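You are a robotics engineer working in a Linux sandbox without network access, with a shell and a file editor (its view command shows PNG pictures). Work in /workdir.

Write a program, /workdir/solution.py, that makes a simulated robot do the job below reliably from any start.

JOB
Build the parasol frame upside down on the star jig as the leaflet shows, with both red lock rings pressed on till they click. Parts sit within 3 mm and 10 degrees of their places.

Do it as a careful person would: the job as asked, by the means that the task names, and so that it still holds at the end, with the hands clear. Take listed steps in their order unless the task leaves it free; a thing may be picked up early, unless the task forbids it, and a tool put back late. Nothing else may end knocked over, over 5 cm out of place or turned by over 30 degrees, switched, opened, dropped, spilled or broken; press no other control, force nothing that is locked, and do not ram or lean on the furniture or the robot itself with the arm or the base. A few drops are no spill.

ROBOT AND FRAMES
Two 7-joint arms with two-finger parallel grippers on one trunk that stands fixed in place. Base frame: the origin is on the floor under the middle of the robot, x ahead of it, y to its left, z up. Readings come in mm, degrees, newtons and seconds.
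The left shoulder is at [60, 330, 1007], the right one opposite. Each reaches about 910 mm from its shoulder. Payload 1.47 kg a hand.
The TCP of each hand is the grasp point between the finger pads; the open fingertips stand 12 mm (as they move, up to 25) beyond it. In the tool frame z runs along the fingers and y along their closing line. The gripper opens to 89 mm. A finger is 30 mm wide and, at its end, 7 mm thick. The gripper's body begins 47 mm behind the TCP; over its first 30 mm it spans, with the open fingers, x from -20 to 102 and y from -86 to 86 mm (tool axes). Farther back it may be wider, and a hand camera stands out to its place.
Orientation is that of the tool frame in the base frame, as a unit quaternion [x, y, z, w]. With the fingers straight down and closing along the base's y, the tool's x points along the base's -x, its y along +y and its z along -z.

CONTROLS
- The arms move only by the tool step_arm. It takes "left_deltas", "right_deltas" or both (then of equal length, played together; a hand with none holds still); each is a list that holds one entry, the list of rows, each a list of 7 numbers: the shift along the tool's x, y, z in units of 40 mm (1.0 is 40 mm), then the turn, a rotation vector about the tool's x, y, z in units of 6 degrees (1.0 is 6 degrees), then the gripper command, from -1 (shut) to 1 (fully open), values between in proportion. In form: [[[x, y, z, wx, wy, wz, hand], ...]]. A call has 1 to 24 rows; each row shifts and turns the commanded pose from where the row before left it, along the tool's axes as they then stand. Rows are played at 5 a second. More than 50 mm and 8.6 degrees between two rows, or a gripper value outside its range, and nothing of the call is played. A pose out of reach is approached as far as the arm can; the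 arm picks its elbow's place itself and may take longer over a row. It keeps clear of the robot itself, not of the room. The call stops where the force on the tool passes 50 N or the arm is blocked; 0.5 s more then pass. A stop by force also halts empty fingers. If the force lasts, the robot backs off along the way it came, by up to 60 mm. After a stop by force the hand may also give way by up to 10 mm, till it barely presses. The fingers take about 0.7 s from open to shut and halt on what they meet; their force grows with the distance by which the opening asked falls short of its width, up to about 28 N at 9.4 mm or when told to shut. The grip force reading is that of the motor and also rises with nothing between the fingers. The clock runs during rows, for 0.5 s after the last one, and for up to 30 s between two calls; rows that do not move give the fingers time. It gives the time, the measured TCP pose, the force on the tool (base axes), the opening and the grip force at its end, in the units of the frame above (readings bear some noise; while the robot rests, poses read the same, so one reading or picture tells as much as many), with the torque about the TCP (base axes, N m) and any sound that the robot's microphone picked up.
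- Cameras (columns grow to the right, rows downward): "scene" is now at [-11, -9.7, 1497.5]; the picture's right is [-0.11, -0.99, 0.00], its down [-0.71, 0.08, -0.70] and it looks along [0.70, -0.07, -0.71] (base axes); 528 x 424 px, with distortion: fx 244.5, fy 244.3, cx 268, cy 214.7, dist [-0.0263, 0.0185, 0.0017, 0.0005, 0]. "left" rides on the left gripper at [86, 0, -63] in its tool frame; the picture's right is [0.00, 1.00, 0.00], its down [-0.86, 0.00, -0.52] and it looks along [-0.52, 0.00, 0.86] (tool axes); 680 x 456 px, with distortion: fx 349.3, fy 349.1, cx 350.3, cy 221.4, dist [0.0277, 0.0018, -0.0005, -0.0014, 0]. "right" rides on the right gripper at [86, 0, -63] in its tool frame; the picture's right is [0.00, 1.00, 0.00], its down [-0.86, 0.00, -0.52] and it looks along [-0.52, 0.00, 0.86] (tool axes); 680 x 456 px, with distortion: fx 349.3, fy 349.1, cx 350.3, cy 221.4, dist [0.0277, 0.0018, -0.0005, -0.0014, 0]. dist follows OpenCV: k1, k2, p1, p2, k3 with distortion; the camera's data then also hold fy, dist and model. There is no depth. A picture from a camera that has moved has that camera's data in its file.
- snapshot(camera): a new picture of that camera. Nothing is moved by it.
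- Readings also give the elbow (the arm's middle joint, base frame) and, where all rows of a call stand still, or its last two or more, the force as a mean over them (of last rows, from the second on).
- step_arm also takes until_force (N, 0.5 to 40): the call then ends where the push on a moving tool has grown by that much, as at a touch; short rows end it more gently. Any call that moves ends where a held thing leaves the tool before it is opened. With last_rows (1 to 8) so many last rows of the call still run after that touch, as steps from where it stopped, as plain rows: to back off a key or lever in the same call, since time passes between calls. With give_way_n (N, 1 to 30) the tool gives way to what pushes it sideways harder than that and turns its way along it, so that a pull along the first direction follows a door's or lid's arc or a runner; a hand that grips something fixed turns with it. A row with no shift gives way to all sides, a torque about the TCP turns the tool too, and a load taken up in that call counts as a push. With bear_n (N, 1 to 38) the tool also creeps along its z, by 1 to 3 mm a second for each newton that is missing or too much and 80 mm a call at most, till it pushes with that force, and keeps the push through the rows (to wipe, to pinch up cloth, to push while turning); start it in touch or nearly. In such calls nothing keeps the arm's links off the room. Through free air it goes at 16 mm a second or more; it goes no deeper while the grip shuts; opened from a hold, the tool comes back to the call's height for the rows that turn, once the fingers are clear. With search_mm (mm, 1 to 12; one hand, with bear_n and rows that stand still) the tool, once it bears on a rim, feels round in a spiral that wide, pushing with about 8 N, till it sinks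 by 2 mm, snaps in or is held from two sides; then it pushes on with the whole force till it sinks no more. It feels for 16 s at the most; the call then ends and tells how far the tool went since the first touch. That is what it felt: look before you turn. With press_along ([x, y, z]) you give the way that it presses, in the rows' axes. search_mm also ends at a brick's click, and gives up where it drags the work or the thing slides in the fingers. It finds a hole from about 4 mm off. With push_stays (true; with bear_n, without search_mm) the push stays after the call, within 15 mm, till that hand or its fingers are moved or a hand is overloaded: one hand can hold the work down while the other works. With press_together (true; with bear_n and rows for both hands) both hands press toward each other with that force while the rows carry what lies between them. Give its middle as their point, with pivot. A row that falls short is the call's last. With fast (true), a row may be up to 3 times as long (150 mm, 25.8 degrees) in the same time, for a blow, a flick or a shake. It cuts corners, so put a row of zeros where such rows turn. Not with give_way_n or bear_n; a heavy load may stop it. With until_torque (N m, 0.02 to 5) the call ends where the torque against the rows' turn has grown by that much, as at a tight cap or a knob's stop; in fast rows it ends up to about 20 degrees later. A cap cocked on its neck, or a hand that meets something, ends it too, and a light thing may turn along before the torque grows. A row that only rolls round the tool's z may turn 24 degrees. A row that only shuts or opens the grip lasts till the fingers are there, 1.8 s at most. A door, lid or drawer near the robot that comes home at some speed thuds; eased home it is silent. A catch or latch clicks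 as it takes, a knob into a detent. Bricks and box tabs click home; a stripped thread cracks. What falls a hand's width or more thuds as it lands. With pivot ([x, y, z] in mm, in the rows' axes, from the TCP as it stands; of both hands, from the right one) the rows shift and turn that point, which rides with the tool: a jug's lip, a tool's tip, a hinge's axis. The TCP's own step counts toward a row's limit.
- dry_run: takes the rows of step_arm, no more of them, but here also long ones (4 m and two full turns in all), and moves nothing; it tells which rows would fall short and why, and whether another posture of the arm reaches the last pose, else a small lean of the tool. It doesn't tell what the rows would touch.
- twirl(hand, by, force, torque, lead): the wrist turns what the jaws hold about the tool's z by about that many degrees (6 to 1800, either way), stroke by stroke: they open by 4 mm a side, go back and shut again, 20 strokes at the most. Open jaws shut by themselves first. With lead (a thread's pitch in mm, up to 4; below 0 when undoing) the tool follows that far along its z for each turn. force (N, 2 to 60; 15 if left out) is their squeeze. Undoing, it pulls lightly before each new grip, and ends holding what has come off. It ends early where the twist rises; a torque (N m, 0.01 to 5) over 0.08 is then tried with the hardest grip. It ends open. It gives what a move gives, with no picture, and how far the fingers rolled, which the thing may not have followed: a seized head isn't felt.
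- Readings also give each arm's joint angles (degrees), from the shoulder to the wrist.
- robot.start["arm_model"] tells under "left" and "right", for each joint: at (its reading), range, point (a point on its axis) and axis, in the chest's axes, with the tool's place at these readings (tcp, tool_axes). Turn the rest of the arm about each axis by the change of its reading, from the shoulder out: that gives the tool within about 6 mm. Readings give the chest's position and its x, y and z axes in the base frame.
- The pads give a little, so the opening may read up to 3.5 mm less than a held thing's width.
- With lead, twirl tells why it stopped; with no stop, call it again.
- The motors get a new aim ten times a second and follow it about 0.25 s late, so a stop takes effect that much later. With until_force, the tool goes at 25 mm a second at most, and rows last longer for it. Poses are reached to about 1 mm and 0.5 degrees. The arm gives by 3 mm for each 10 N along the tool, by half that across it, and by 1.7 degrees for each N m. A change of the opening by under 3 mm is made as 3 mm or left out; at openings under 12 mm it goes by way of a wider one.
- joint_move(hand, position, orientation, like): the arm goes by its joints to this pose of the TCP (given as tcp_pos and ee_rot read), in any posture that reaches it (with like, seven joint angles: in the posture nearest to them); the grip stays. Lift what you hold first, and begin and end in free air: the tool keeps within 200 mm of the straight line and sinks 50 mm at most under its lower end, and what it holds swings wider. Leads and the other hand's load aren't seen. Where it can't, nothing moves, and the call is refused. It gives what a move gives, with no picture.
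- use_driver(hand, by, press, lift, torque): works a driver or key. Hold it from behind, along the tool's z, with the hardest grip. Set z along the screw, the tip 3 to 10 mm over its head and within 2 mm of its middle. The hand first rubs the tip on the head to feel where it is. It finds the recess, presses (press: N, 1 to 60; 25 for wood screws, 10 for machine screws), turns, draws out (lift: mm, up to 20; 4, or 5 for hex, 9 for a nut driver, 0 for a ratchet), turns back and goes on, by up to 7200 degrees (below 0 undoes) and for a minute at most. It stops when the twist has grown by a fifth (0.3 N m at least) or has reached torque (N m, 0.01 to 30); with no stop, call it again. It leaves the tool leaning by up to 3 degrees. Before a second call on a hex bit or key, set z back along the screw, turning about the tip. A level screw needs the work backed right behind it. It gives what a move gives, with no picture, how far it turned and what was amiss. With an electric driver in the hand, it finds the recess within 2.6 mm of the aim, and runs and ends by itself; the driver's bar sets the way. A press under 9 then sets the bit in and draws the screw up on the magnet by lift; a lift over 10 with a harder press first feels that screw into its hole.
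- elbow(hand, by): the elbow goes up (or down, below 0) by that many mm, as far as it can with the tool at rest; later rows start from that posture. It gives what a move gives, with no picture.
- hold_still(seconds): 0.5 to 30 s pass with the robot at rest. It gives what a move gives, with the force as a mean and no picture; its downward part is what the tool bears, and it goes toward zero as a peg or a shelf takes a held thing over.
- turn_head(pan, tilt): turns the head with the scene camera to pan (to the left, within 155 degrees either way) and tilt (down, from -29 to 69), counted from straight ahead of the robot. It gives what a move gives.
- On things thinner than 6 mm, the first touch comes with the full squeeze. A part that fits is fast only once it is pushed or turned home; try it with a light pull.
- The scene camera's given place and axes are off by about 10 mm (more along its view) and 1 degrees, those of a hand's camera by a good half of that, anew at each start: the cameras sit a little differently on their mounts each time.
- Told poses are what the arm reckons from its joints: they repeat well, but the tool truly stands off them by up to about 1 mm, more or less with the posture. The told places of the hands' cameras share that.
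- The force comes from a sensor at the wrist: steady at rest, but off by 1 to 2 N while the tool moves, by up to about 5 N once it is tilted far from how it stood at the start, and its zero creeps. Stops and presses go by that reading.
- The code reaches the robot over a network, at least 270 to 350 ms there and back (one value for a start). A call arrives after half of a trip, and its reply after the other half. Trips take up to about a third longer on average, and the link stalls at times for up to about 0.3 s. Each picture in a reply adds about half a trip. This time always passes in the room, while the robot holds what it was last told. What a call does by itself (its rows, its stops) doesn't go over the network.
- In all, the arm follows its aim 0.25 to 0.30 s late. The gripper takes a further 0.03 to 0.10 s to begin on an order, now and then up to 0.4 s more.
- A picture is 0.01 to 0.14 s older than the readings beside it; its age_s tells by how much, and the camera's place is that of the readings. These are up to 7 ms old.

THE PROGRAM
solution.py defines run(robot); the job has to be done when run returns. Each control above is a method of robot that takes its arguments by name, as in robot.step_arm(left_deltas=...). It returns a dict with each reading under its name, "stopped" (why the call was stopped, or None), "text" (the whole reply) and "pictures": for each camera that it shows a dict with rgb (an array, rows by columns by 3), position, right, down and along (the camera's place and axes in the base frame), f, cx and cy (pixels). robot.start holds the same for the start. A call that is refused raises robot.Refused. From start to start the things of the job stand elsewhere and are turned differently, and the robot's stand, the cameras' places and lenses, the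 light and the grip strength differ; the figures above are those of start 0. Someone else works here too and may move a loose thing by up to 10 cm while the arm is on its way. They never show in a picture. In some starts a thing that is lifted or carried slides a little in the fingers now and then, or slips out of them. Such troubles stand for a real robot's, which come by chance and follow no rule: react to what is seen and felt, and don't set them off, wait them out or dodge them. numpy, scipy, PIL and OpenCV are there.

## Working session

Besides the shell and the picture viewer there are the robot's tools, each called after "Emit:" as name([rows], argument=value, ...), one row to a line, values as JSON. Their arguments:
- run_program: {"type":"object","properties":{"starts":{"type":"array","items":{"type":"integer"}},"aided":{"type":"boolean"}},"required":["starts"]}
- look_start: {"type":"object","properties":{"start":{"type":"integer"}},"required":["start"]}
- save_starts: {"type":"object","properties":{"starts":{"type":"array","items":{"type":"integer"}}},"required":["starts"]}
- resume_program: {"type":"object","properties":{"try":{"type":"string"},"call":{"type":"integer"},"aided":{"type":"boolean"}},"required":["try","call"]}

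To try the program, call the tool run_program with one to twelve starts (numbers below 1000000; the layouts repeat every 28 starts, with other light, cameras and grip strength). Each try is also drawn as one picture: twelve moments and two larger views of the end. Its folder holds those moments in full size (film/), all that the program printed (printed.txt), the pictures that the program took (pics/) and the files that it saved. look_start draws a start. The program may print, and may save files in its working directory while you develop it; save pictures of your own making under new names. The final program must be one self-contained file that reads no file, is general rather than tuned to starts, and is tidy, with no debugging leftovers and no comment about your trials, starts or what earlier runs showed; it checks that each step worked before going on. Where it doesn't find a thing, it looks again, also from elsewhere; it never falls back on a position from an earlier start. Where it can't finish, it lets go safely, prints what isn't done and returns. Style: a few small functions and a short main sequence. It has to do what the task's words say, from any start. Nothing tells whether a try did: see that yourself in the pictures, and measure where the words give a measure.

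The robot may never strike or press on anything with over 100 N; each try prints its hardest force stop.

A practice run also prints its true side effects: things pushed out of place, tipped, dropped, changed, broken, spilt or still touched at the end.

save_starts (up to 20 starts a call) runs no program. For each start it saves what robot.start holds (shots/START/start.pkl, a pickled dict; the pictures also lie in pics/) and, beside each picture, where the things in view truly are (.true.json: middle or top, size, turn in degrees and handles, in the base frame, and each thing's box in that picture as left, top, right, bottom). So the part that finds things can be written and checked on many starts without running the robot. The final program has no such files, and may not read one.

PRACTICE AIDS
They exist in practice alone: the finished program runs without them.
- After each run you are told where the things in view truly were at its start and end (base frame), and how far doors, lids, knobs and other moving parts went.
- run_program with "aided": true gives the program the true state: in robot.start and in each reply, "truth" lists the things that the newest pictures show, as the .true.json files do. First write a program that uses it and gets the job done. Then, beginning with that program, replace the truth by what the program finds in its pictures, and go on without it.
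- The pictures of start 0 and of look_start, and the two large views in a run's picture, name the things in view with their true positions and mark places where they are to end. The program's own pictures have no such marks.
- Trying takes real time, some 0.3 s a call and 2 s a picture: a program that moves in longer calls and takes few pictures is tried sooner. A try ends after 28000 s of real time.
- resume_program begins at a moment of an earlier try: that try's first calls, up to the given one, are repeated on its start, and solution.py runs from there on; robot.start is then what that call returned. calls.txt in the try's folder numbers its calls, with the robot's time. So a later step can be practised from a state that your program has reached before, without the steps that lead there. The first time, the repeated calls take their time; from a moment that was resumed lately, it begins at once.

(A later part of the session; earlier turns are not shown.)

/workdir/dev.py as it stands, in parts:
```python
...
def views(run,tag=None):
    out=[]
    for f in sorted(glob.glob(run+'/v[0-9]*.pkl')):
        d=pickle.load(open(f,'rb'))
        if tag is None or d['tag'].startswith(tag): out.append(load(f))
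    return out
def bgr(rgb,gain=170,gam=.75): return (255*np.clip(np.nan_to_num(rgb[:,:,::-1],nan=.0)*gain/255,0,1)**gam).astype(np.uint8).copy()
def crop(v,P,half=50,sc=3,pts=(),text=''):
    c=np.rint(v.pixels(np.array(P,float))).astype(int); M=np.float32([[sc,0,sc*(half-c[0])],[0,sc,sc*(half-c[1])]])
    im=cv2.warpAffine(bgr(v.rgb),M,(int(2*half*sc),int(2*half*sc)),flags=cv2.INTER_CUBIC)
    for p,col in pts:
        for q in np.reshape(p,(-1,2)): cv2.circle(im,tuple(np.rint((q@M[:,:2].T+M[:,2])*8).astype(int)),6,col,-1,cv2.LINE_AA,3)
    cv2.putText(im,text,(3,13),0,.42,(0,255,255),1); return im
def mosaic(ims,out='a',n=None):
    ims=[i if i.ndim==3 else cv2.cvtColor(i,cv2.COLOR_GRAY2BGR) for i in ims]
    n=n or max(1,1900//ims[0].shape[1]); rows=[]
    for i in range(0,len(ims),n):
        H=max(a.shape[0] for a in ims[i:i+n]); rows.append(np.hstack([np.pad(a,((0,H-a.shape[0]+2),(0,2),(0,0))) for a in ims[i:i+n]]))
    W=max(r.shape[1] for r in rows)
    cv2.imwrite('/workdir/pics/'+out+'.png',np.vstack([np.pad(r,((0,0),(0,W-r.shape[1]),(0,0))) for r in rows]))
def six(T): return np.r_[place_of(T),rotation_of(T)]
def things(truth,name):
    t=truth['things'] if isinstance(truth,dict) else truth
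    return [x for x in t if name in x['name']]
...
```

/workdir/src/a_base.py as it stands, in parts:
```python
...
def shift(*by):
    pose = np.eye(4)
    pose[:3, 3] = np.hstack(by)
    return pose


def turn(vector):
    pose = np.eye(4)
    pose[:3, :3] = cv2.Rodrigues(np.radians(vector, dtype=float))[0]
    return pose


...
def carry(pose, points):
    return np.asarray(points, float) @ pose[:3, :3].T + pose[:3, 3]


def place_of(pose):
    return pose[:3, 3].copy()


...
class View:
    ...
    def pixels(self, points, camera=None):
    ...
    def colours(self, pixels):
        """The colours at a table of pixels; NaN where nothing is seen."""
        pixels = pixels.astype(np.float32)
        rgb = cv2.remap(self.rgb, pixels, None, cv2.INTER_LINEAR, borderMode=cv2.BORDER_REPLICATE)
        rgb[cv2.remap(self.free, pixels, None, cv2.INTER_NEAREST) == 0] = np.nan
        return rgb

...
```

```bash
cd /workdir && cat src/b_round.py src/c_take.py && cat dev.py && cat solution.py
```

```text
# ---------------------------------------------------------------- seeing hubs and rings

SIDE, TOP, BORE, HOLE = (255 * np.eye(4)).tolist()      # the kinds of face, a channel each
FLOOR = [100, 155, 0, 0]
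TONES = np.float32([[1, -0.3], [1, 0.5], [0.9, -0.4], [0.4, 0], [0, 0]])    # their usual cover and shading, and the rim's
TONE_HOLD = np.diag(np.float32([12, 7, 4, 1, 3]))


def circle(radius, height):
    return heading(np.arange(0.0, 360, 18)) * radius + Z * height


def prism(base, height, look=TOP):
    """An upright convex body: its corners, the corners of its top, and how that top looks."""
    return np.r_[base, base + Z * height], base + Z * height, look


def crown():
    """The six teeth of a hub, each a floor and a wall, with a slot along x."""
    rim = 16.5 * heading(np.linspace(-23, 23, 4))
    floor, wall = np.r_[rim, [(8, 2.4, 0), (8, -2.4, 0)]], np.r_[rim, [(13.7, 4.7, 0), (13.7, -4.7, 0)]]
    return [prism(carry(turn(Z * yaw), base), *rest)
            for base, *rest in ((floor, 4, FLOOR), (wall, 9)) for yaw in range(30, 360, 60)]


def blackness(rgb):
    """How much like a hub each pixel is: darker than the ground, or without colour on coloured ground."""
    edge = np.r_[rgb[0], rgb[-1], rgb[:, 0], rgb[:, -1]]
    edge = edge[np.isfinite(edge[:, 0])]
    ground = np.median(edge, 0) if len(edge) else np.array([0.45, 0.65, 0.5])
    dark = 2 - 2.8 * rgb[..., 2] / ground[2]
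    plain = np.minimum(1.5 - 2 * np.maximum(greenness(rgb) / 0.2, warmth(rgb) / 0.42), 1.7 - 1.5 * brightness(rgb))
    return np.clip(dark if greenness(ground) < 0.08 and warmth(ground) < 0.2 else np.maximum(dark, plain), 0, 1)


def scarlet(rgb):
    return np.clip((redness(rgb) - 0.38) / 0.4, 0, 1)


class Round:
    """A hub or a ring: prisms about a bore. Its frame lies in the middle of its underside."""

    def __init__(self, name, shade, prisms, bore, height, girth, hold):
        self.name, self.shade, self.height, self.girth, self.hold = name, shade, height, girth, hold
        polygons = [polygon for body, top, _ in prisms for polygon in (body, top)] + [circle(bore / 2, z) for z in (0, height)]
        self.points, self.breaks = np.concatenate(polygons), np.cumsum([len(p) for p in polygons])[:-1]
        self.middles = np.array([body.mean(0) for body, _, _ in prisms])
        self.looks = [look for _, _, look in prisms]
        self.middle = shift(Z * height / 2)

    def draw(self, view, pose, corner, size):
        """The share of each pixel, in a square of the picture, that sides, tops and the bore's wall cover."""
        spots = (view.pixels(carry(pose, self.points)) - corner) * 3 + 1
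        *hulls, foot, mouth = (cv2.convexHull(p) for p in np.split(spots.astype(np.float32), self.breaks))
        canvas = np.zeros((3 * size, 3 * size, 4), np.uint8)

        def fill(polygon, look):
            cv2.fillConvexPoly(canvas, np.rint(polygon * 8).astype(np.int32), look, shift=3)

        eye = unit(carry(inv(pose), place_of(view.camera)) * [1, 1, 0])
        for i in np.argsort(self.middles @ (eye + Z / 100) + [100 * (look is TOP) for look in self.looks]):
            fill(hulls[2 * i], SIDE)
            fill(hulls[2 * i + 1], self.looks[i])
        fill(mouth, BORE)
        area, hole = cv2.intersectConvexConvex(foot, mouth)
        if area > 1:
            fill(hole, HOLE)
        return cv2.resize(canvas, (size, size), interpolation=cv2.INTER_AREA).astype(np.float32) / 255

    def patch(self, view, pose):
        """The square of the picture about the part: corner, size, the part's cover and shading, and where they count."""
        middle = place_of(pose @ self.middle)
        size = int(view.focus[0] / length(middle - place_of(view.camera)) * (self.height / 2 + 48))
        corner = np.rint(view.pixels(middle) - size / 2)
        rgb = view.colours(corner + np.stack(np.meshgrid(range(size), range(size)), -1))
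        cover = np.nan_to_num(self.shade(rgb)).astype(np.float32)
        light, inner = np.log(np.nan_to_num(brightness(rgb)) + 0.05), cv2.erode(cover, np.ones((3, 3))) + 1e-6
        light -= np.average(light, weights=inner)
        light *= 0.4 / (np.sqrt(np.average(light ** 2, weights=inner)) + 0.05)
        return corner, size, np.dstack([cover, inner * light]), np.isfinite(rgb[..., :1])

    def mismatch(self, view, pose, patch, sigma):
        """The picture less the drawing, whose faces and rim take the tones that suit best."""
        corner, size, shown, valid = patch
        faces = self.draw(view, pose, corner, size)
        cover = blur(faces.sum(2), 1.5)
        faces = blur(np.dstack([faces, 4 * cover * (1 - cover)]) * valid, sigma).reshape(-1, 5)
        shown = blur(shown, sigma).reshape(-1, 2)
        tones = np.linalg.solve(faces.T @ faces + TONE_HOLD ** 2, faces.T @ shown + TONE_HOLD ** 2 @ TONES)
        return np.r_[faces @ tones - shown, TONE_HOLD @ (tones - TONES)].ravel()

    def fit(self, views, pose, doubt, blurs):
        """The pose in which the part looks most like the views, and how much of it does not match."""
        patches, doubt = [self.patch(view, pose) for view in views], np.array(doubt, float)

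        def moved(six):
            return pose @ self.middle @ nudge(six) @ inv(self.middle)

        def errors(six, sigma):
            return np.concatenate([self.mismatch(view, moved(six), patch, sigma) for view, patch in zip(views, patches)])

        six, free = np.zeros(6), doubt > 0
        for sigma in np.repeat(blurs, 3):
            steps = np.diag([0.3, 0.3, 0.6, 2, 2, 2])[free] * sigma
            slopes = np.array([(errors(six + s, sigma) - errors(six - s, sigma)) / (2 * s.sum()) for s in steps])
            prior = np.diag(2 / doubt[free] ** 2)
            six[free] -= 1.3 * np.linalg.solve(slopes @ slopes.T + prior, slopes @ errors(six, sigma) + prior @ six[free])
        return moved(six), (errors(six, 1) ** 2).sum() / (sum((patch[2] ** 2).sum() for patch in patches) + 1)


NOTCH = Round("notch", blackness, crown() + [prism(circle(8.5, 4), 16)], bore=12.5, height=20, girth=17, hold=10.5)
RUNNER = Round("runner", blackness, crown() + [prism(circle(8.5, 4), 16), prism(circle(7.4, 20), 16)],
               bore=8.5, height=36, girth=17, hold=10.5)
RING = Round("ring", scarlet, [(np.r_[circle(15.5, 0), circle(16.5, 1), circle(16.5, 7)], circle(15.8, 8), TOP)],
             bore=17.5, height=8, girth=33, hold=1.5)


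def spot_rounds(view, part, level):
    """Places in the view where a blot of the part's colour and size lies on the table, the boards or the jig."""
    rgb, places = view.plan(np.r_[view.camera[:2, 3], level + part.height / 3], 400, 2)
    distance = length(np.stack(np.meshgrid(*[np.arange(-44, 45, 2)] * 2), -1))

    def mean(image, inner, outer):
        mask = (distance >= inner) & (distance < outer)
        return cv2.filter2D(image, -1, (mask / mask.sum()).astype(np.float32), borderType=cv2.BORDER_CONSTANT)

    shade = part.shade(rgb)
    bench = (greenness(rgb) > 0.12) | (warmth(rgb) > 0.3) | (brightness(rgb) > 0.65)
    strange = np.nan_to_num(np.maximum(shade, ~bench), nan=0.5)
    score = mean(np.nan_to_num(shade), 8, 16) - 1.5 * mean(strange, 26, 40)
    peaks = np.argwhere((score > 0.35) & (score == cv2.dilate(score, np.ones((21, 21)))))
    return [(score[tuple(peak)], places[tuple(peak)]) for peak in peaks]


def pose_round(views, part, place):
    """The pose of a part that lies near the place, level or not, and how much of it does not match."""
    place = place_of(part.fit(views, shift(place) @ inv(part.middle), [8, 8, 8, 0, 0, 0], [5, 3])[0] @ part.middle)
    tilts = [0 * Z] + list(25 * heading(np.arange(0.0, 360, 60)))
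    yaws = [0] if part is RING else [0, 20, 40]
    poses = [shift(place) @ turn(tilt) @ turn(Z * yaw) @ inv(part.middle) for tilt in tilts for yaw in yaws]
    for blurs, keep in (([2], 4), ([1.5, 0.8], 1)):
        fits = sorted((part.fit(views, pose, [8, 8, 8, 30, 30, 20], blurs) for pose in poses), key=lambda fit: fit[1])
        poses = [pose for pose, _ in fits[:keep]]
    return fits[0]
# ---------------------------------------------------------------- handling hubs and rings

POST_TOP, COLLAR, SHOULDER = 108, 12, 61.5      # heights in the jig's frame
CORNER = np.array([-15, 0, 24.4])               # the fingertips' lower corner, when the fingers lean towards the camera


def ground_under(jig, pose):
    """The height of what a level part in about this pose lies on: the plate, a board or the table."""
    x, y, z = place_of(inv(jig) @ pose)
    if (SIDES @ [x, y, 0]).max() < 140:
        return jig[2, 3]
    return jig[2, 3] + min((TABLE, BOARD), key=lambda level: abs(level - z))


def levelled(pose, height):
    return shift(pose[:2, 3], height) @ turn(Z * bearing(pose[:, 0]))


def examine_round(arm, jig, part, place):
    """Two close looks at a place: the part's pose there, or None, and the view from above."""
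    views = [arm.look_at(place, 210, -40, 12), arm.look_at(place, 190)]
    pose, mismatch = pose_round(views, part, place)
    if mismatch > 0.3 or not TABLE - 5 < pose[2, 3] - jig[2, 3] < 25:
        return None, views
    if tilt_of(pose) < 8.5:
        pose = part.fit(views, levelled(pose, ground_under(jig, pose)), [2, 2, 0, 0, 0, 5], [0.8])[0]
    return pose, views


def lookouts(arm, jig):
    """Places to look down on, first where this arm's parts are usually laid out."""
    offsets = (-50, 320), (-200, 200), (100, 350), (-150, 480), (0, 0), (-80, -200)
    return [place_of(jig) + [x, y * arm.outward, 0] for x, y in offsets]


def find_round(arm, jig, part):
    for lookout in lookouts(arm, jig):
        spots = spot_rounds(arm.look_at(lookout, 380), part, jig[2, 3])
        spots = [(length(place - lookout) / 500 - score, place) for score, place in spots if length(place - place_of(jig)) > 40]
        for _, place in sorted(spots, key=lambda spot: spot[0])[:2]:
            pose, views = examine_round(arm, jig, part, place)
            if pose is not None:
                return pose, views
    raise Trouble(f"no {part.name} was found")


def clutter(view, grasp, part, level):
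    """How uneven, by the view, the ground is where the fingertips come down."""
    spots = [[(x, side * (part.girth / 2 + y), 0) for x in range(-12, 13, 2)] for side in (-1, 1) for y in range(2, 19, 2)]
    under = shift(carry(grasp, CORNER)[:2], level) @ turn(Z * lean_and_yaw(grasp)[1])
    rgb = np.nan_to_num(view.colours(view.pixels(carry(under, spots))), nan=0.5)
    return warmth(rgb).std() + np.log(brightness(rgb) + 0.05).std()


def round_grasps(arm, jig, part, pose, view):
    """Ways to hold the part by the fingertips' corners, the best first."""
    grasps = []
    for yaw, pitch in itertools.product(range(0, 360, 10), (45, 35, 25) if tilt_of(pose) > 1 else (45,)):
        grasp = pose @ shift(Z * part.hold) @ hand(yaw, pitch) @ shift(-CORNER)
        tips = carry(grasp, [(x, y * (part.girth / 2 + 13), 24.4) for x in (-15, 15) for y in (-1, 1)])
        strain = max(arm.strain(grasp), arm.strain(shift(Z * 50) @ grasp))
        if strain < 0.95 and tilt_of(grasp) > 128 and tips[:, 2].min() > jig[2, 3] + TABLE + 1:
            away = abs(wrap(lean_and_yaw(grasp)[1] - arm.azimuth(place_of(pose)))) / 100
            skew = abs(wrap(yaw, 60)) / 100 if part is not RING else 5 * clutter(view, grasp, part, pose[2, 3])
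            grasps.append((strain ** 2 + away + skew + 3 * abs(grasp[2, 1]) + (45 - pitch) / 40, grasp))
    return [grasp for _, grasp in sorted(grasps, key=lambda g: g[0])]


def grasp_round(arm, part, pose, grasp):
    """Takes the part and lifts it. Returns its pose in the hand, or None."""
    arm.grip = part.girth + 30
    arm.travel(shift(Z * 50) @ grasp)
    seen, mismatch = part.fit([arm.look()], pose, [4, 4, 0, 0, 0, 5], [3, 1])
    if mismatch > 0.3 or length(place_of(seen) - place_of(pose)) > 4:
        return None
    grasp = shift(place_of(seen) - place_of(pose)) @ grasp
    arm.grip = part.girth + (8 if part is RING else 12)
    arm.go(shift(Z * 22) @ grasp)
    if arm.feel(grasp, 3, step=3) < 2.5:
        arm.fingers(0)
    held = inv(arm.pose) @ seen
    arm.go(shift(Z * 50) @ arm.aim, step=20)
    return held if abs(arm.opening - part.girth + 1) < 3 else None


def in_hand(view, part, held):
    """Where the held part sits in the fingers, by the view."""
    held = shift(-Y * place_of(held @ part.middle)[1]) @ held
    frame = view.tool @ held
    pose, mismatch = part.fit([view], frame, [4, 4, 2, 8, 8, 10], [3, 1.5, 0.8])
    return inv(view.tool) @ pose, mismatch


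def over_post(arm, jig, held, height, yaws):
    """The easiest pose of the hand that holds a part on the post's axis, turned by one of these yaws."""
    poses = [jig @ shift(Z * height) @ turn(Z * yaw) @ inv(held) for yaw in yaws]
    return min(poses, key=lambda pose: arm.strain(pose) + abs(wrap(lean_and_yaw(pose)[1] - arm.azimuth(place_of(jig)))) / 100)
"""dev helpers: recording robot, view loading, drawing"""
import sys,pickle,os,time,glob,json
sys.path.insert(0,'/workdir')
import numpy as np, cv2
import sol
from sol import *
np.set_printoptions(precision=2,suppress=True,linewidth=170)
LOG=[]
def log(*a):
    with open('log.txt','a') as f: print(*a,file=f)
class Rec:
    """wraps robot; logs calls"""
    Refused=None
    def __init__(s,robot): s._r=robot; s.start=robot.start; s.Refused=robot.Refused; s.n=0; s.truth=None; s.last=robot.start; s.npic=0
    def __getattr__(s,name):
        f=getattr(s._r,name)
        def g(**kw):
            r=f(**kw); s.n+=1
            if r.get('truth'): s.truth=r['truth']
            if name not in('snapshot','dry_run'):
                s.last=r
                h='left' if ('left_deltas' in kw or kw.get('hand')=='left') else 'right'
                rows=kw.get(h+'_deltas',[[]])[0]
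                snd=[l for l in r['text'].split('\n') if 'sound' in l.lower() or 'click' in l.lower() or 'thud' in l.lower()]
                log(f"#{s.n} {name} {h} n={len(rows)}",{k:v for k,v in kw.items() if 'deltas' not in k} or '',f"t={r['clock']}",r[h+'_tcp_pos'],'F',r[h+'_ft_force'],'w',r[h+'_width'],'gf',r[h+'_finger_force'],'j7',r[h+'_joint angles'][6],r['stopped'] or '',snd or '')
            return r
        return g
_look=Arm.look
def look(self):
    r=self.robot.snapshot(camera=self.side); pic=r['pictures'][self.side]
    v=View(pic,self); n=self.robot.npic; self.robot.npic+=1; v.n=n
    tag=getattr(self.robot,'tag','')
    cv2.imwrite(f'v{n:03d}.png',pic['rgb'][:,:,::-1])
    pickle.dump(dict(pic={k:x for k,x in pic.items() if k!='rgb'},side=self.side,mount=self.mount,white=self.white,pose=self.pose,opening=self.opening,truth=r.get('truth'),tag=tag,call=self.robot.n,jig=getattr(self,'jig',None)),open(f'v{n:03d}.pkl','wb'))
    log(f"#{self.robot.n} look v{n:03d} {self.side} {tag}")
    return v
Arm.look=look
class A: pass
def load(f,mount=None,white=None):
    f=f[:-4] if f.endswith(('.pkl','.png')) else f
    d=pickle.load(open(f+'.pkl','rb')); a=A(); a.__dict__.update(d)
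    if mount is not None: a.mount=mount
    if white is not None: a.white=white
    pic=dict(d['pic']); pic['rgb']=cv2.imread(f+'.png')[:,:,::-1]
    v=View(pic,a); v.d=d; v.raw=pic['rgb']; v.name=f; return v
def views(run,tag=None):
    out=[]
    for f in sorted(glob.glob(run+'/v[0-9]*.pkl')):
        d=pickle.load(open(f,'rb'))
        if tag is None or d['tag'].startswith(tag): out.append(load(f))
    return out
def bgr(rgb,gain=170,gam=.75): return (255*np.clip(np.nan_to_num(rgb[:,:,::-1],nan=.0)*gain/255,0,1)**gam).astype(np.uint8).copy()
def crop(v,P,half=50,sc=3,pts=(),text=''):
    c=np.rint(v.pixels(np.array(P,float))).astype(int); M=np.float32([[sc,0,sc*(half-c[0])],[0,sc,sc*(half-c[1])]])
    im=cv2.warpAffine(bgr(v.rgb),M,(int(2*half*sc),int(2*half*sc)),flags=cv2.INTER_CUBIC)
    for p,col in pts:
        for q in np.reshape(p,(-1,2)): cv2.circle(im,tuple(np.rint((q@M[:,:2].T+M[:,2])*8).astype(int)),6,col,-1,cv2.LINE_AA,3)
    cv2.putText(im,text,(3,13),0,.42,(0,255,255),1); return im
def mosaic(ims,out='a',n=None):
    ims=[i if i.ndim==3 else cv2.cvtColor(i,cv2.COLOR_GRAY2BGR) for i in ims]
    n=n or max(1,1900//ims[0].shape[1]); rows=[]
    for i in range(0,len(ims),n):
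        H=max(a.shape[0] for a in ims[i:i+n]); rows.append(np.hstack([np.pad(a,((0,H-a.shape[0]+2),(0,2),(0,0))) for a in ims[i:i+n]]))
    W=max(r.shape[1] for r in rows)
    cv2.imwrite('/workdir/pics/'+out+'.png',np.vstack([np.pad(r,((0,0),(0,W-r.shape[1]),(0,0))) for r in rows]))
def six(T): return np.r_[place_of(T),rotation_of(T)]
def things(truth,name):
    t=truth['things'] if isinstance(truth,dict) else truth
    return [x for x in t if name in x['name']]
def overlay(v,part,T,text='',W=150,shade=False):
    corner,size,shown,valid=part.patch(v,T); sc=W/size
    g=(np.stack(np.meshgrid(range(W),range(W)),-1)+.5)/sc-.5+corner
    im=bgr(cv2.remap(v.rgb,g.astype(np.float32),None,cv2.INTER_CUBIC),gam=.55)
    if shade: im=cv2.cvtColor(cv2.resize((shown[...,0]*130+shown[...,1]*130+~valid[...,0]*60).clip(0,255).astype(np.uint8),(W,W),interpolation=cv2.INTER_CUBIC),cv2.COLOR_GRAY2BGR)
    f=cv2.resize(part.draw(v,T,corner,size),(W*2,W*2),interpolation=cv2.INTER_LINEAR)
    if shade<2:
      for o,col in ((f[...,1]>.5,(255,255,0)),(f.sum(2)>.5,(0,255,255))):
        for c in cv2.findContours(o.astype(np.uint8),cv2.RETR_LIST,cv2.CHAIN_APPROX_NONE)[0]: cv2.polylines(im,[c*4],True,col,1,cv2.LINE_AA,3)
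    cv2.putText(im,text,(2,11),0,.38,(255,255,255),1); return im
PARTS={'notch':NOTCH,'runner':RUNNER,'ring':RING}
import sys; sys.path.insert(0,'/workdir')
from dev import *
def run(robot):
    R=Rec(robot); L,Rt=Arm(R,'left'),Arm(R,'right')
    Rt.park(); R.tag='over'
    jig=find_jig(L); a=L
    R.tag='cal'; jig=calibrate(a,jig); a.jig=jig
    part=NOTCH; R.tag='find notch'
    pose,vs=find_round(a,jig,part); log('pose',six(pose),tilt_of(pose))
    g=round_grasps(a,jig,part,pose,vs[-1])[0]; log('grasp',six(g),lean_and_yaw(g))
    R.tag='pre notch'; held=grasp_round(a,part,pose,g); log('held',six(held))
    R.tag='lifted notch'; v=a.look(); log(things(R.truth,'notch'))
    G=over_post(a,jig,held,POST_TOP+12,range(0,360,60)); a.travel(G)
    R.tag='inhand notch'; v=a.look(); log(things(R.truth,'notch'))
    h2,e=in_hand(v,part,held); j2=refit_jig(v,jig); print('held d',six(inv(held)@h2),e,'jig d',six(inv(jig)@j2))
    G=over_post(a,j2,h2,POST_TOP+6,range(0,360,60)); a.go(G)
    print('short',a.feel(shift(Z*(SHOULDER+4-POST_TOP-6))@G,4,step=4),a.force)
    R.tag='mid notch'; v=a.look(); log(things(R.truth,'notch'))
    print('short',a.feel(shift(Z*(COLLAR-2-POST_TOP-6))@G,6),a.force,six(inv(j2)@a.pose@h2))
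    R.tag='down notch'; v=a.look(); log(things(R.truth,'notch'))
    a.fingers(40); R.tag='open notch'; v=a.look(); log(things(R.truth,'notch'))
    a.go(shift(-60*a.aim[:3,2])@a.aim); a.grip=OPEN
    R.tag='after notch'; v=a.look_at(carry(jig,Z*20),190,0,40); print(things(R.truth,'notch'))
```

```bash
cd /workdir && ls runs runs/012_start10 runs/012_start10/* | head -120; cat runs/012_start10/log.txt | tail -40
```

```text
runs/012_start10/calls.txt
runs/012_start10/film.png
runs/012_start10/log.txt
runs/012_start10/printed.txt
runs/012_start10/solution.py
runs/012_start10/v000.pkl
runs/012_start10/v000.png
runs/012_start10/v001.pkl
runs/012_start10/v001.png
runs/012_start10/v002.pkl
runs/012_start10/v002.png
runs/012_start10/v003.pkl
runs/012_start10/v003.png
runs/012_start10/v004.pkl
runs/012_start10/v004.png
runs/012_start10/v005.pkl
runs/012_start10/v005.png
runs/012_start10/v006.pkl
runs/012_start10/v006.png
runs/012_start10/v007.pkl
runs/012_start10/v007.png
runs/012_start10/v008.pkl
runs/012_start10/v008.png
runs/012_start10/v009.pkl
runs/012_start10/v009.png
runs/012_start10/v010.pkl
runs/012_start10/v010.png
runs/012_start10/v011.pkl
runs/012_start10/v011.png
runs/012_start10/v012.pkl
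runs/012_start10/v012.png
runs/012_start10/v013.pkl
runs/012_start10/v013.png
runs/012_start10/v014.pkl
runs/012_start10/v014.png

runs:
002_start1
004_start0
005_start0
006_start0
007_start0
008_start0
009_start0
009_start28
010_start12
010_start13
010_start16
010_start18
010_start19
010_start2
010_start23
010_start24
010_start27
010_start5
010_start6
010_start8
011_start10
011_start13
011_start15
011_start16
011_start18
011_start19
011_start2
011_start24
011_start6
011_start8
012_start0
012_start10
012_start13

runs/012_start10:
calls.txt
film
film.png
log.txt
pics
printed.txt
solution.py
v000.pkl
v000.png
v001.pkl
v001.png
v002.pkl
v002.png
v003.pkl
v003.png
v004.pkl
v004.png
v005.pkl
v005.png
v006.pkl
v006.png
v007.pkl
v007.png
v008.pkl
v008.png
v009.pkl
v009.png
v010.pkl
v010.png
v011.pkl
v011.png
v012.pkl
v012.png
v013.pkl
v013.png
v014.pkl
v014.png

runs/012_start10/film:
00_0s.png
01_6s.png
02_13s.png
03_20s.png
04_28s.png
05_37s.png
06_52s.png
07_57s.png
08_67s.png
#7 look v001 left cal
#8 step_arm left n=15  t=24.1 [582.7, -16.0, 858.0] F [0.2, 0.0, 0.0] w 88.8 gf 0.1 j7 -7.0  
#9 look v002 left cal
#10 step_arm left n=14  t=28.3 [676.8, -68.9, 950.7] F [0.0, -0.1, 0.0] w 88.8 gf 0.0 j7 -0.2  
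#11 look v003 left cal
#12 step_arm left n=14  t=32.5 [680.8, 2.5, 930.3] F [0.0, 0.1, 0.1] w 88.8 gf 0.0 j7 64.1  
#13 look v004 left cal
#14 step_arm left n=13  t=36.8 [576.6, 259.6, 1029.2] F [0.2, -0.1, 0.0] w 88.8 gf 0.0 j7 6.1  
#15 look v005 left find notch
#16 step_arm left n=14  t=41.0 [505.5, 285.1, 871.4] F [-0.3, -0.1, 0.3] w 88.8 gf 0.0 j7 -35.3  
#17 look v006 left find notch
#18 step_arm left n=10  t=44.4 [473.0, 301.6, 844.5] F [0.1, 0.3, 0.4] w 88.8 gf 0.0 j7 19.1  
#19 look v007 left find notch
pose [514.69 298.73 745.3  -20.01 -17.31  14.03] 26.39162065444668
grasp [503.86 308.19 781.65 136.12 -57.95  66.44] (array([-35.68, -36.95,   0.  ]), np.float64(-46.120117321348864))
#20 step_arm left n=20  t=52.3 [504.4, 308.2, 831.9] F [0.0, -0.1, 0.4] w 46.8 gf 0.0 j7 -62.1  
#21 look v008 left pre notch
#22 step_arm left n=4  t=54.6 [503.0, 308.0, 803.1] F [0.2, 0.2, 0.4] w 28.8 gf 0.1 j7 -65.3  
#23 step_arm left n=8 {'until_force': 3} t=57.4 [502.3, 308.4, 782.1] F [0.1, 0.1, 0.2] w 28.8 gf 0.0 j7 -67.6 stopped in row 8 (left hand): the force on the tool changed by as much as was asked; the commanded pose now lies on the row's line, as far along as the tool got 
#24 step_arm left n=2  t=58.9 [502.3, 308.6, 782.2] F [0.0, 0.5, 0.5] w 16.8 gf 27.1 j7 -67.7  
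#25 step_arm left n=6  t=60.9 [502.5, 308.4, 831.9] F [0.1, 0.1, -0.1] w 16.8 gf 26.4 j7 -62.2  
held [ -20.64   -0.14   34.58 -142.84   81.31  -31.89]
#26 look v009 left lifted notch
[{'name': 'wide notch', 'centre': [511.0, 300.0, 805.0], 'size': [33.0, 33.0, 20.0], 'yaw': -163.0, 'tilt': 30, 'foot_top_z': [785.0, 825.0]}]
#27 step_arm left n=21  t=66.5 [669.7, -68.0, 906.2] F [0.0, -0.3, 0.2] w 16.8 gf 27.0 j7 34.7  
#28 look v010 left inhand notch
[{'name': 'wide notch', 'centre': [668.0, -67.0, 877.0], 'size': [33.0, 33.0, 20.0], 'yaw': -151.0, 'tilt': 4, 'foot_top_z': [865.0, 888.0]}]
#29 step_arm left n=4  t=68.9 [667.7, -66.1, 900.5] F [0.1, -0.2, 0.2] w 16.8 gf 27.1 j7 34.8  
#30 step_arm left n=13 {'until_force': 4} t=72.4 [667.9, -66.7, 852.3] F [0.1, 0.1, 0.5] w 16.8 gf 26.9 j7 38.1  
#31 look v011 left mid notch
[{'name': 'wide notch', 'centre': [666.0, -66.0, 823.0], 'size': [33.0, 33.0, 20.0], 'yaw': -150.0, 'tilt': 3, 'foot_top_z': [811.0, 834.0]}]
#32 step_arm left n=24 {'until_force': 6} t=75.0 [667.3, -66.4, 846.6] F [-0.5, 0.6, 0.7] w 16.8 gf 26.8 j7 38.8 stopped in row 6 (left hand): the force on the tool changed by as much as was asked; the commanded pose now lies on the row's line, as far along as the tool got 
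#33 look v012 left down notch
[{'name': 'wide notch', 'centre': [666.0, -66.0, 817.0], 'size': [33.0, 33.0, 20.0], 'yaw': -150.0, 'tilt': 3, 'foot_top_z': [806.0, 829.0]}]
#34 step_arm left n=2  t=77.0 [667.8, -66.4, 847.1] F [0.1, 0.0, 0.6] w 40.0 gf 0.0 j7 38.8  
#35 look v013 left open notch
[{'name': 'wide notch', 'centre': [665.0, -65.0, 770.0], 'size': [33.0, 33.0, 20.0], 'yaw': -150.0, 'tilt': 0, 'foot_top_z': [760.0, 780.0]}]
#36 step_arm left n=5  t=79.4 [646.2, -54.6, 901.5] F [0.0, -0.1, 0.0] w 40.0 gf 0.0 j7 38.8  
#37 step_arm left n=6  t=81.5 [620.3, -36.5, 851.1] F [-0.1, -0.1, 0.1] w 88.4 gf 0.1 j7 64.4  
#38 look v014 left after notch
```

View /workdir/start0/pics/000_scene.png

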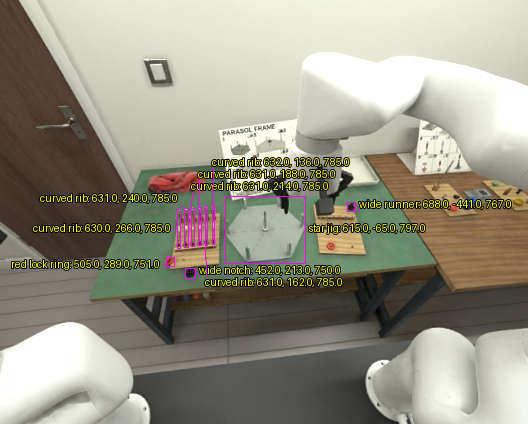

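```bash
cd /workdir && cat > t2.py <<'E'
from dev import *
vs=views('runs/012_start10')
mosaic([bgr(v.rgb) for v in vs[9:15]],'a',3)
for v in vs[9:]: print(v.d['tag'])
E
python3 t2.py
```

```text
lifted notch
inhand notch
mid notch
down notch
open notch
after notch
```

View /workdir/pics/a.png

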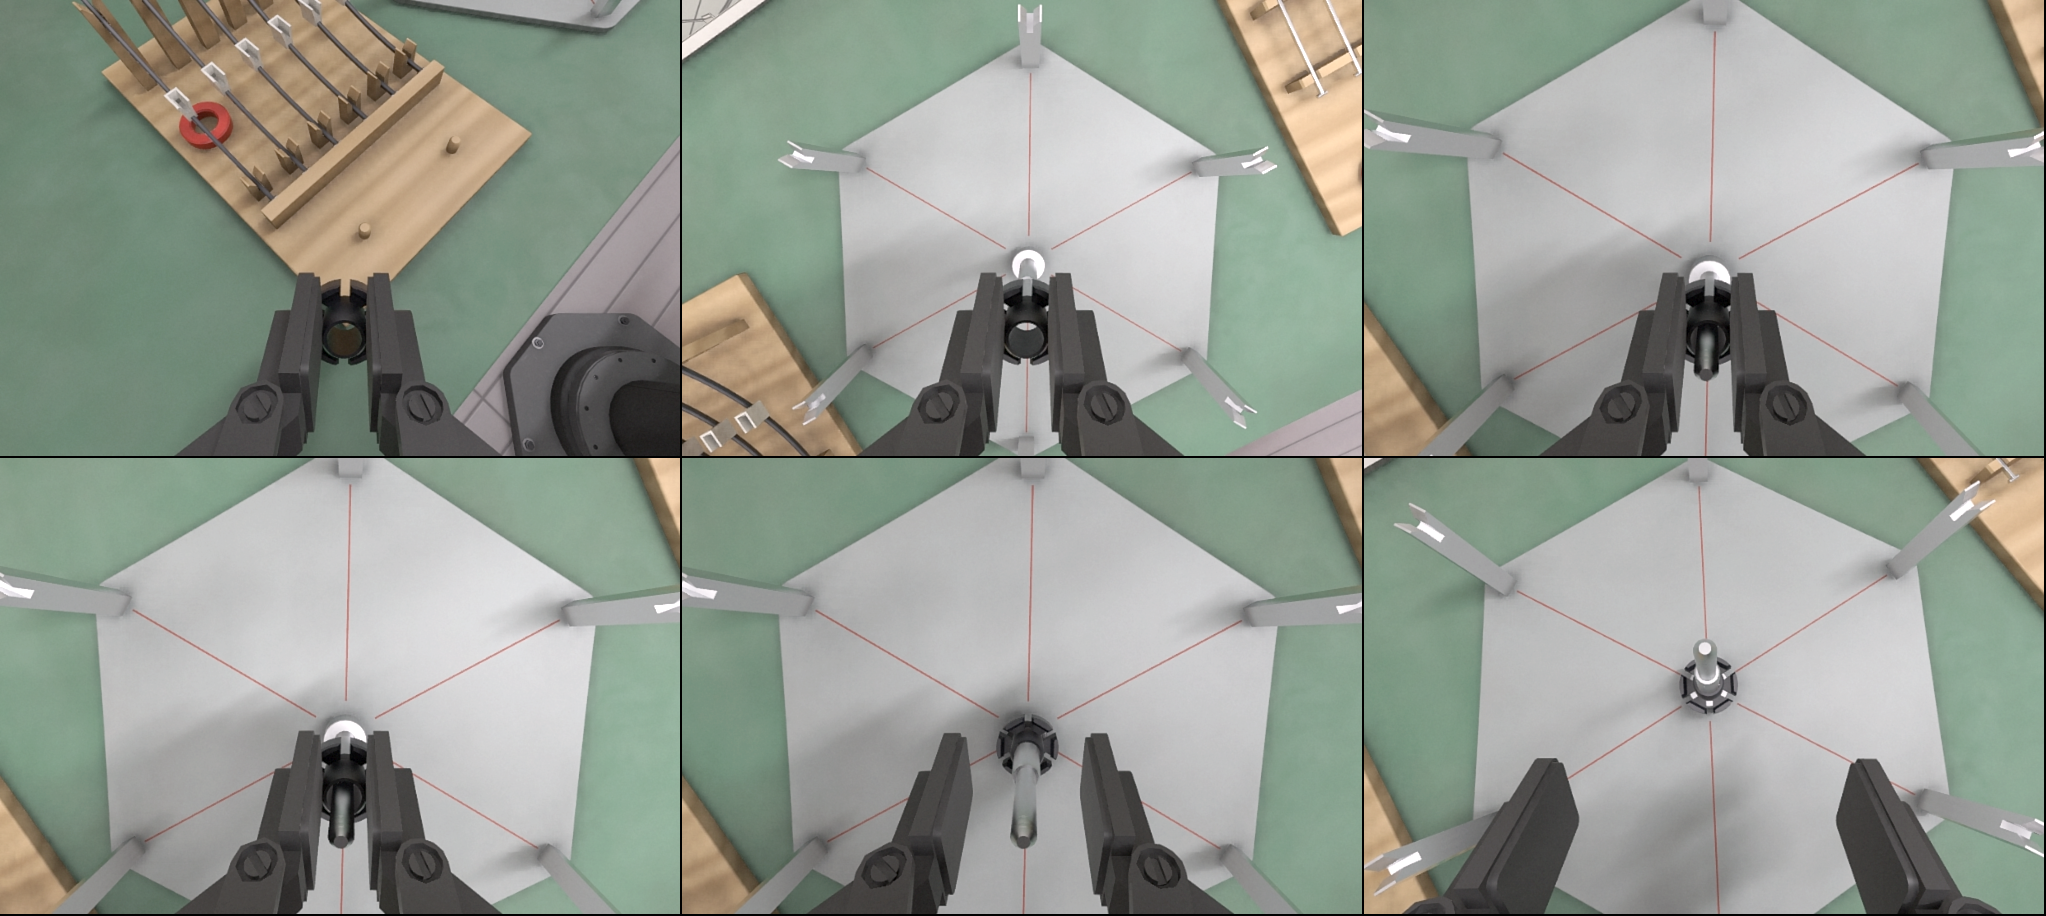

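```bash
cd /workdir && cat > t2.py <<'E'
from dev import *
ims=[]
for r in ['011_start2','011_start10','011_start13']:
    vs=views('runs/'+r,'rack')
    for v in vs: print(r,v.name,v.d['tag'],v.d['side'],six(v.tool)[:3],place_of(v.camera))
    ims+=[bgr(v.rgb) for v in vs]
mosaic(ims,'a',3)
print(things(vs[0].d['truth'],'rib'))
print(things(vs[-1].d['truth'],'stretcher'))
E
python3 t2.py
```

```text
011_start2 runs/011_start2/v010 rack left [628.9 316.4 906.5] [ 672.89  315.3  1012.16]
011_start2 runs/011_start2/v020 rack right [ 694.8 -262.   882.1] [ 732.44 -261.17  977.6 ]
011_start10 runs/011_start10/v010 rack left [625.  221.7 906.9] [ 667.38  210.39 1012.91]
011_start10 runs/011_start10/v020 rack right [ 673.2 -356.6  883.1] [ 716.49 -361.28  972.14]
011_start13 runs/011_start13/v009 rack left [386.1 264.8 906.5] [ 420.5   256.66 1000.57]
011_start13 runs/011_start13/v018 rack right [ 349.6 -346.8  882.7] [ 393.81 -345.71  983.76]
[{'name': 'curved rib', 'centre': [423.0, 322.0, 785.0], 'size': [153.0, 8.0, 54.0], 'yaw': 2.0, 'tilt': 0, 'foot_top_z': [758.0, 812.0]}, {'name': 'curved rib', 'centre': [424.0, 296.0, 785.0], 'size': [153.0, 8.0, 54.0], 'yaw': 2.0, 'tilt': 0, 'foot_top_z': [758.0, 812.0]}, {'name': 'curved rib', 'centre': [425.0, 270.0, 785.0], 'size': [153.0, 8.0, 54.0], 'yaw': 2.0, 'tilt': 0, 'foot_top_z': [758.0, 812.0]}, {'name': 'curved rib', 'centre': [426.0, 244.0, 785.0], 'size': [153.0, 8.0, 54.0], 'yaw': 2.0, 'tilt': 0, 'foot_top_z': [758.0, 812.0]}, {'name': 'curved rib', 'centre': [426.0, 218.0, 785.0], 'size': [153.0, 8.0, 54.0], 'yaw': 2.0, 'tilt': 0, 'foot_top_z': [758.0, 812.0]}, {'name': 'curved rib', 'centre': [427.0, 192.0, 785.0], 'size': [153.0, 8.0, 54.0], 'yaw': 2.0, 'tilt': 0, 'foot_top_z': [758.0, 812.0]}]
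[{'name': 'silver stretcher', 'centre': [400.0, -286.0, 761.0], 'size': [86.0, 7.0, 4.0], 'yaw': -9.0, 'tilt': 0, 'foot_top_z': [759.0, 763.0]}, {'name': 'silver stretcher', 'centre': [396.0, -311.0, 761.0], 'size': [86.0, 7.0, 4.0], 'yaw': -9.0, 'tilt': 0, 'foot_top_z': [759.0, 763.0]}, {'name': 'silver stretcher', 'centre': [392.0, -337.0, 761.0], 'size': [86.0, 7.0, 4.0], 'yaw': -9.0, 'tilt': 0, 'foot_top_z': [759.0, 763.0]}, {'name': 'silver stretcher', 'centre': [388.0, -363.0, 761.0], 'size': [86.0, 7.0, 4.0], 'yaw': -9.0, 'tilt': 0, 'foot_top_z': [759.0, 763.0]}, {'name': 'silver stretcher', 'centre': [384.0, -388.0, 761.0], 'size': [86.0, 7.0, 4.0], 'yaw': -9.0, 'tilt': 0, 'foot_top_z': [759.0, 763.0]}, {'name': 'silver stretcher', 'centre': [380.0, -414.0, 761.0], 'size': [86.0, 7.0, 4.0], 'yaw': -9.0, 'tilt': 0, 'foot_top_z': [759.0, 763.0]}]
```

View /workdir/pics/a.png

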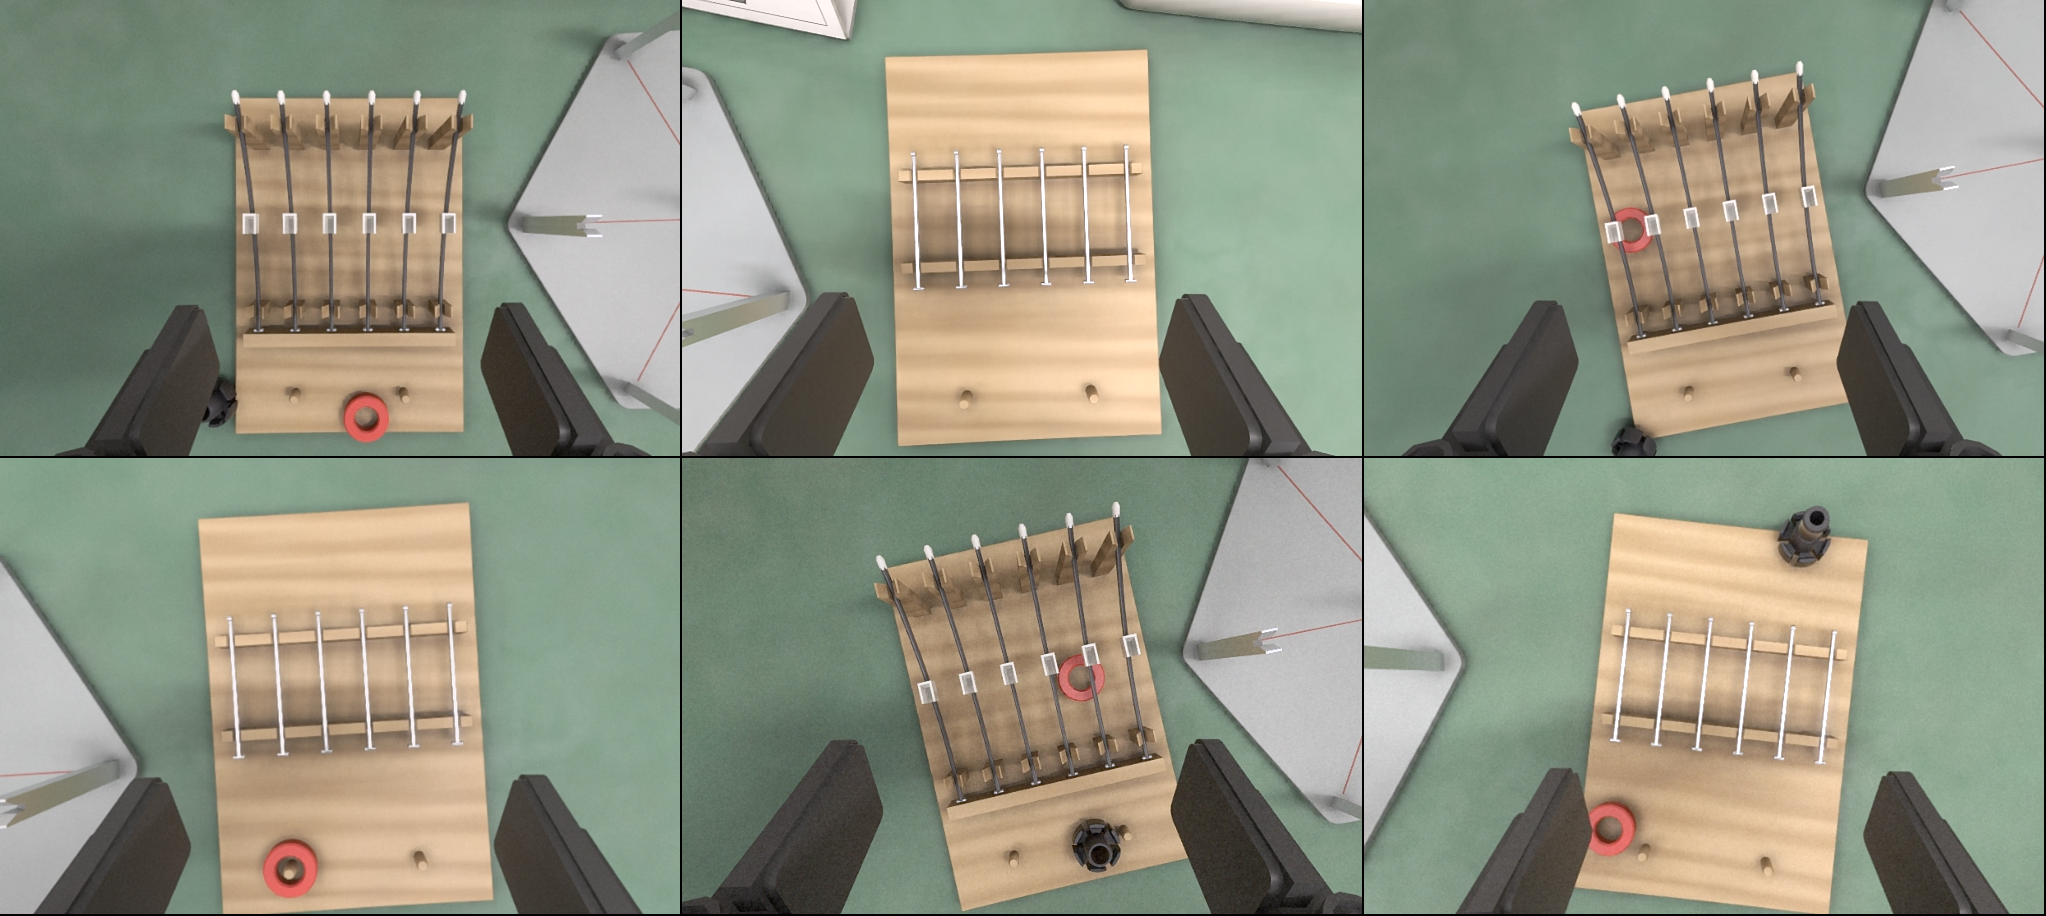

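```bash
cd /workdir && cat > t2.py <<'E'
from dev import *
ims=[]
for r in ['011_start2','011_start13']:
    vs=views('runs/'+r,'rack')
    v=vs[0]
    for t in things(v.d['truth'],'rib')[1:5:3]:
        T=shift(t['centre'][:2],0)@turn(Z*t['yaw'])
        for P in ([-76.5,0,759.7],[0.7,0,783],[74.5,0,809.3]):
            p=carry(T,P); ims.append(crop(v,p,20,7.5,[(v.pixels(p),(0,0,255))]))
    v=vs[1]
    for t in things(v.d['truth'],'stretcher')[0:6:2]:
        T=shift(t['centre'][:2],0)@turn(Z*t['yaw'])
        for P in ([-42,0,761],[40.7,0,761]):
            p=carry(T,P); ims.append(crop(v,p,20,7.5,[(v.pixels(p),(0,0,255))]))
    print(v.colours(v.pixels(carry(T,[[[0,0,761],[0,6,761],[0,13,761],[70,0,749]]]))))
mosaic(ims,'a',6)
E
python3 t2.py
```

```text
[[[1.8  1.74 1.84]
  [1.09 0.89 0.66]
  [1.17 0.96 0.72]
  [1.47 1.21 0.9 ]]]
[[[1.11 0.97 0.8 ]
  [1.18 0.97 0.74]
  [1.31 1.08 0.83]
  [1.37 1.12 0.84]]]
```

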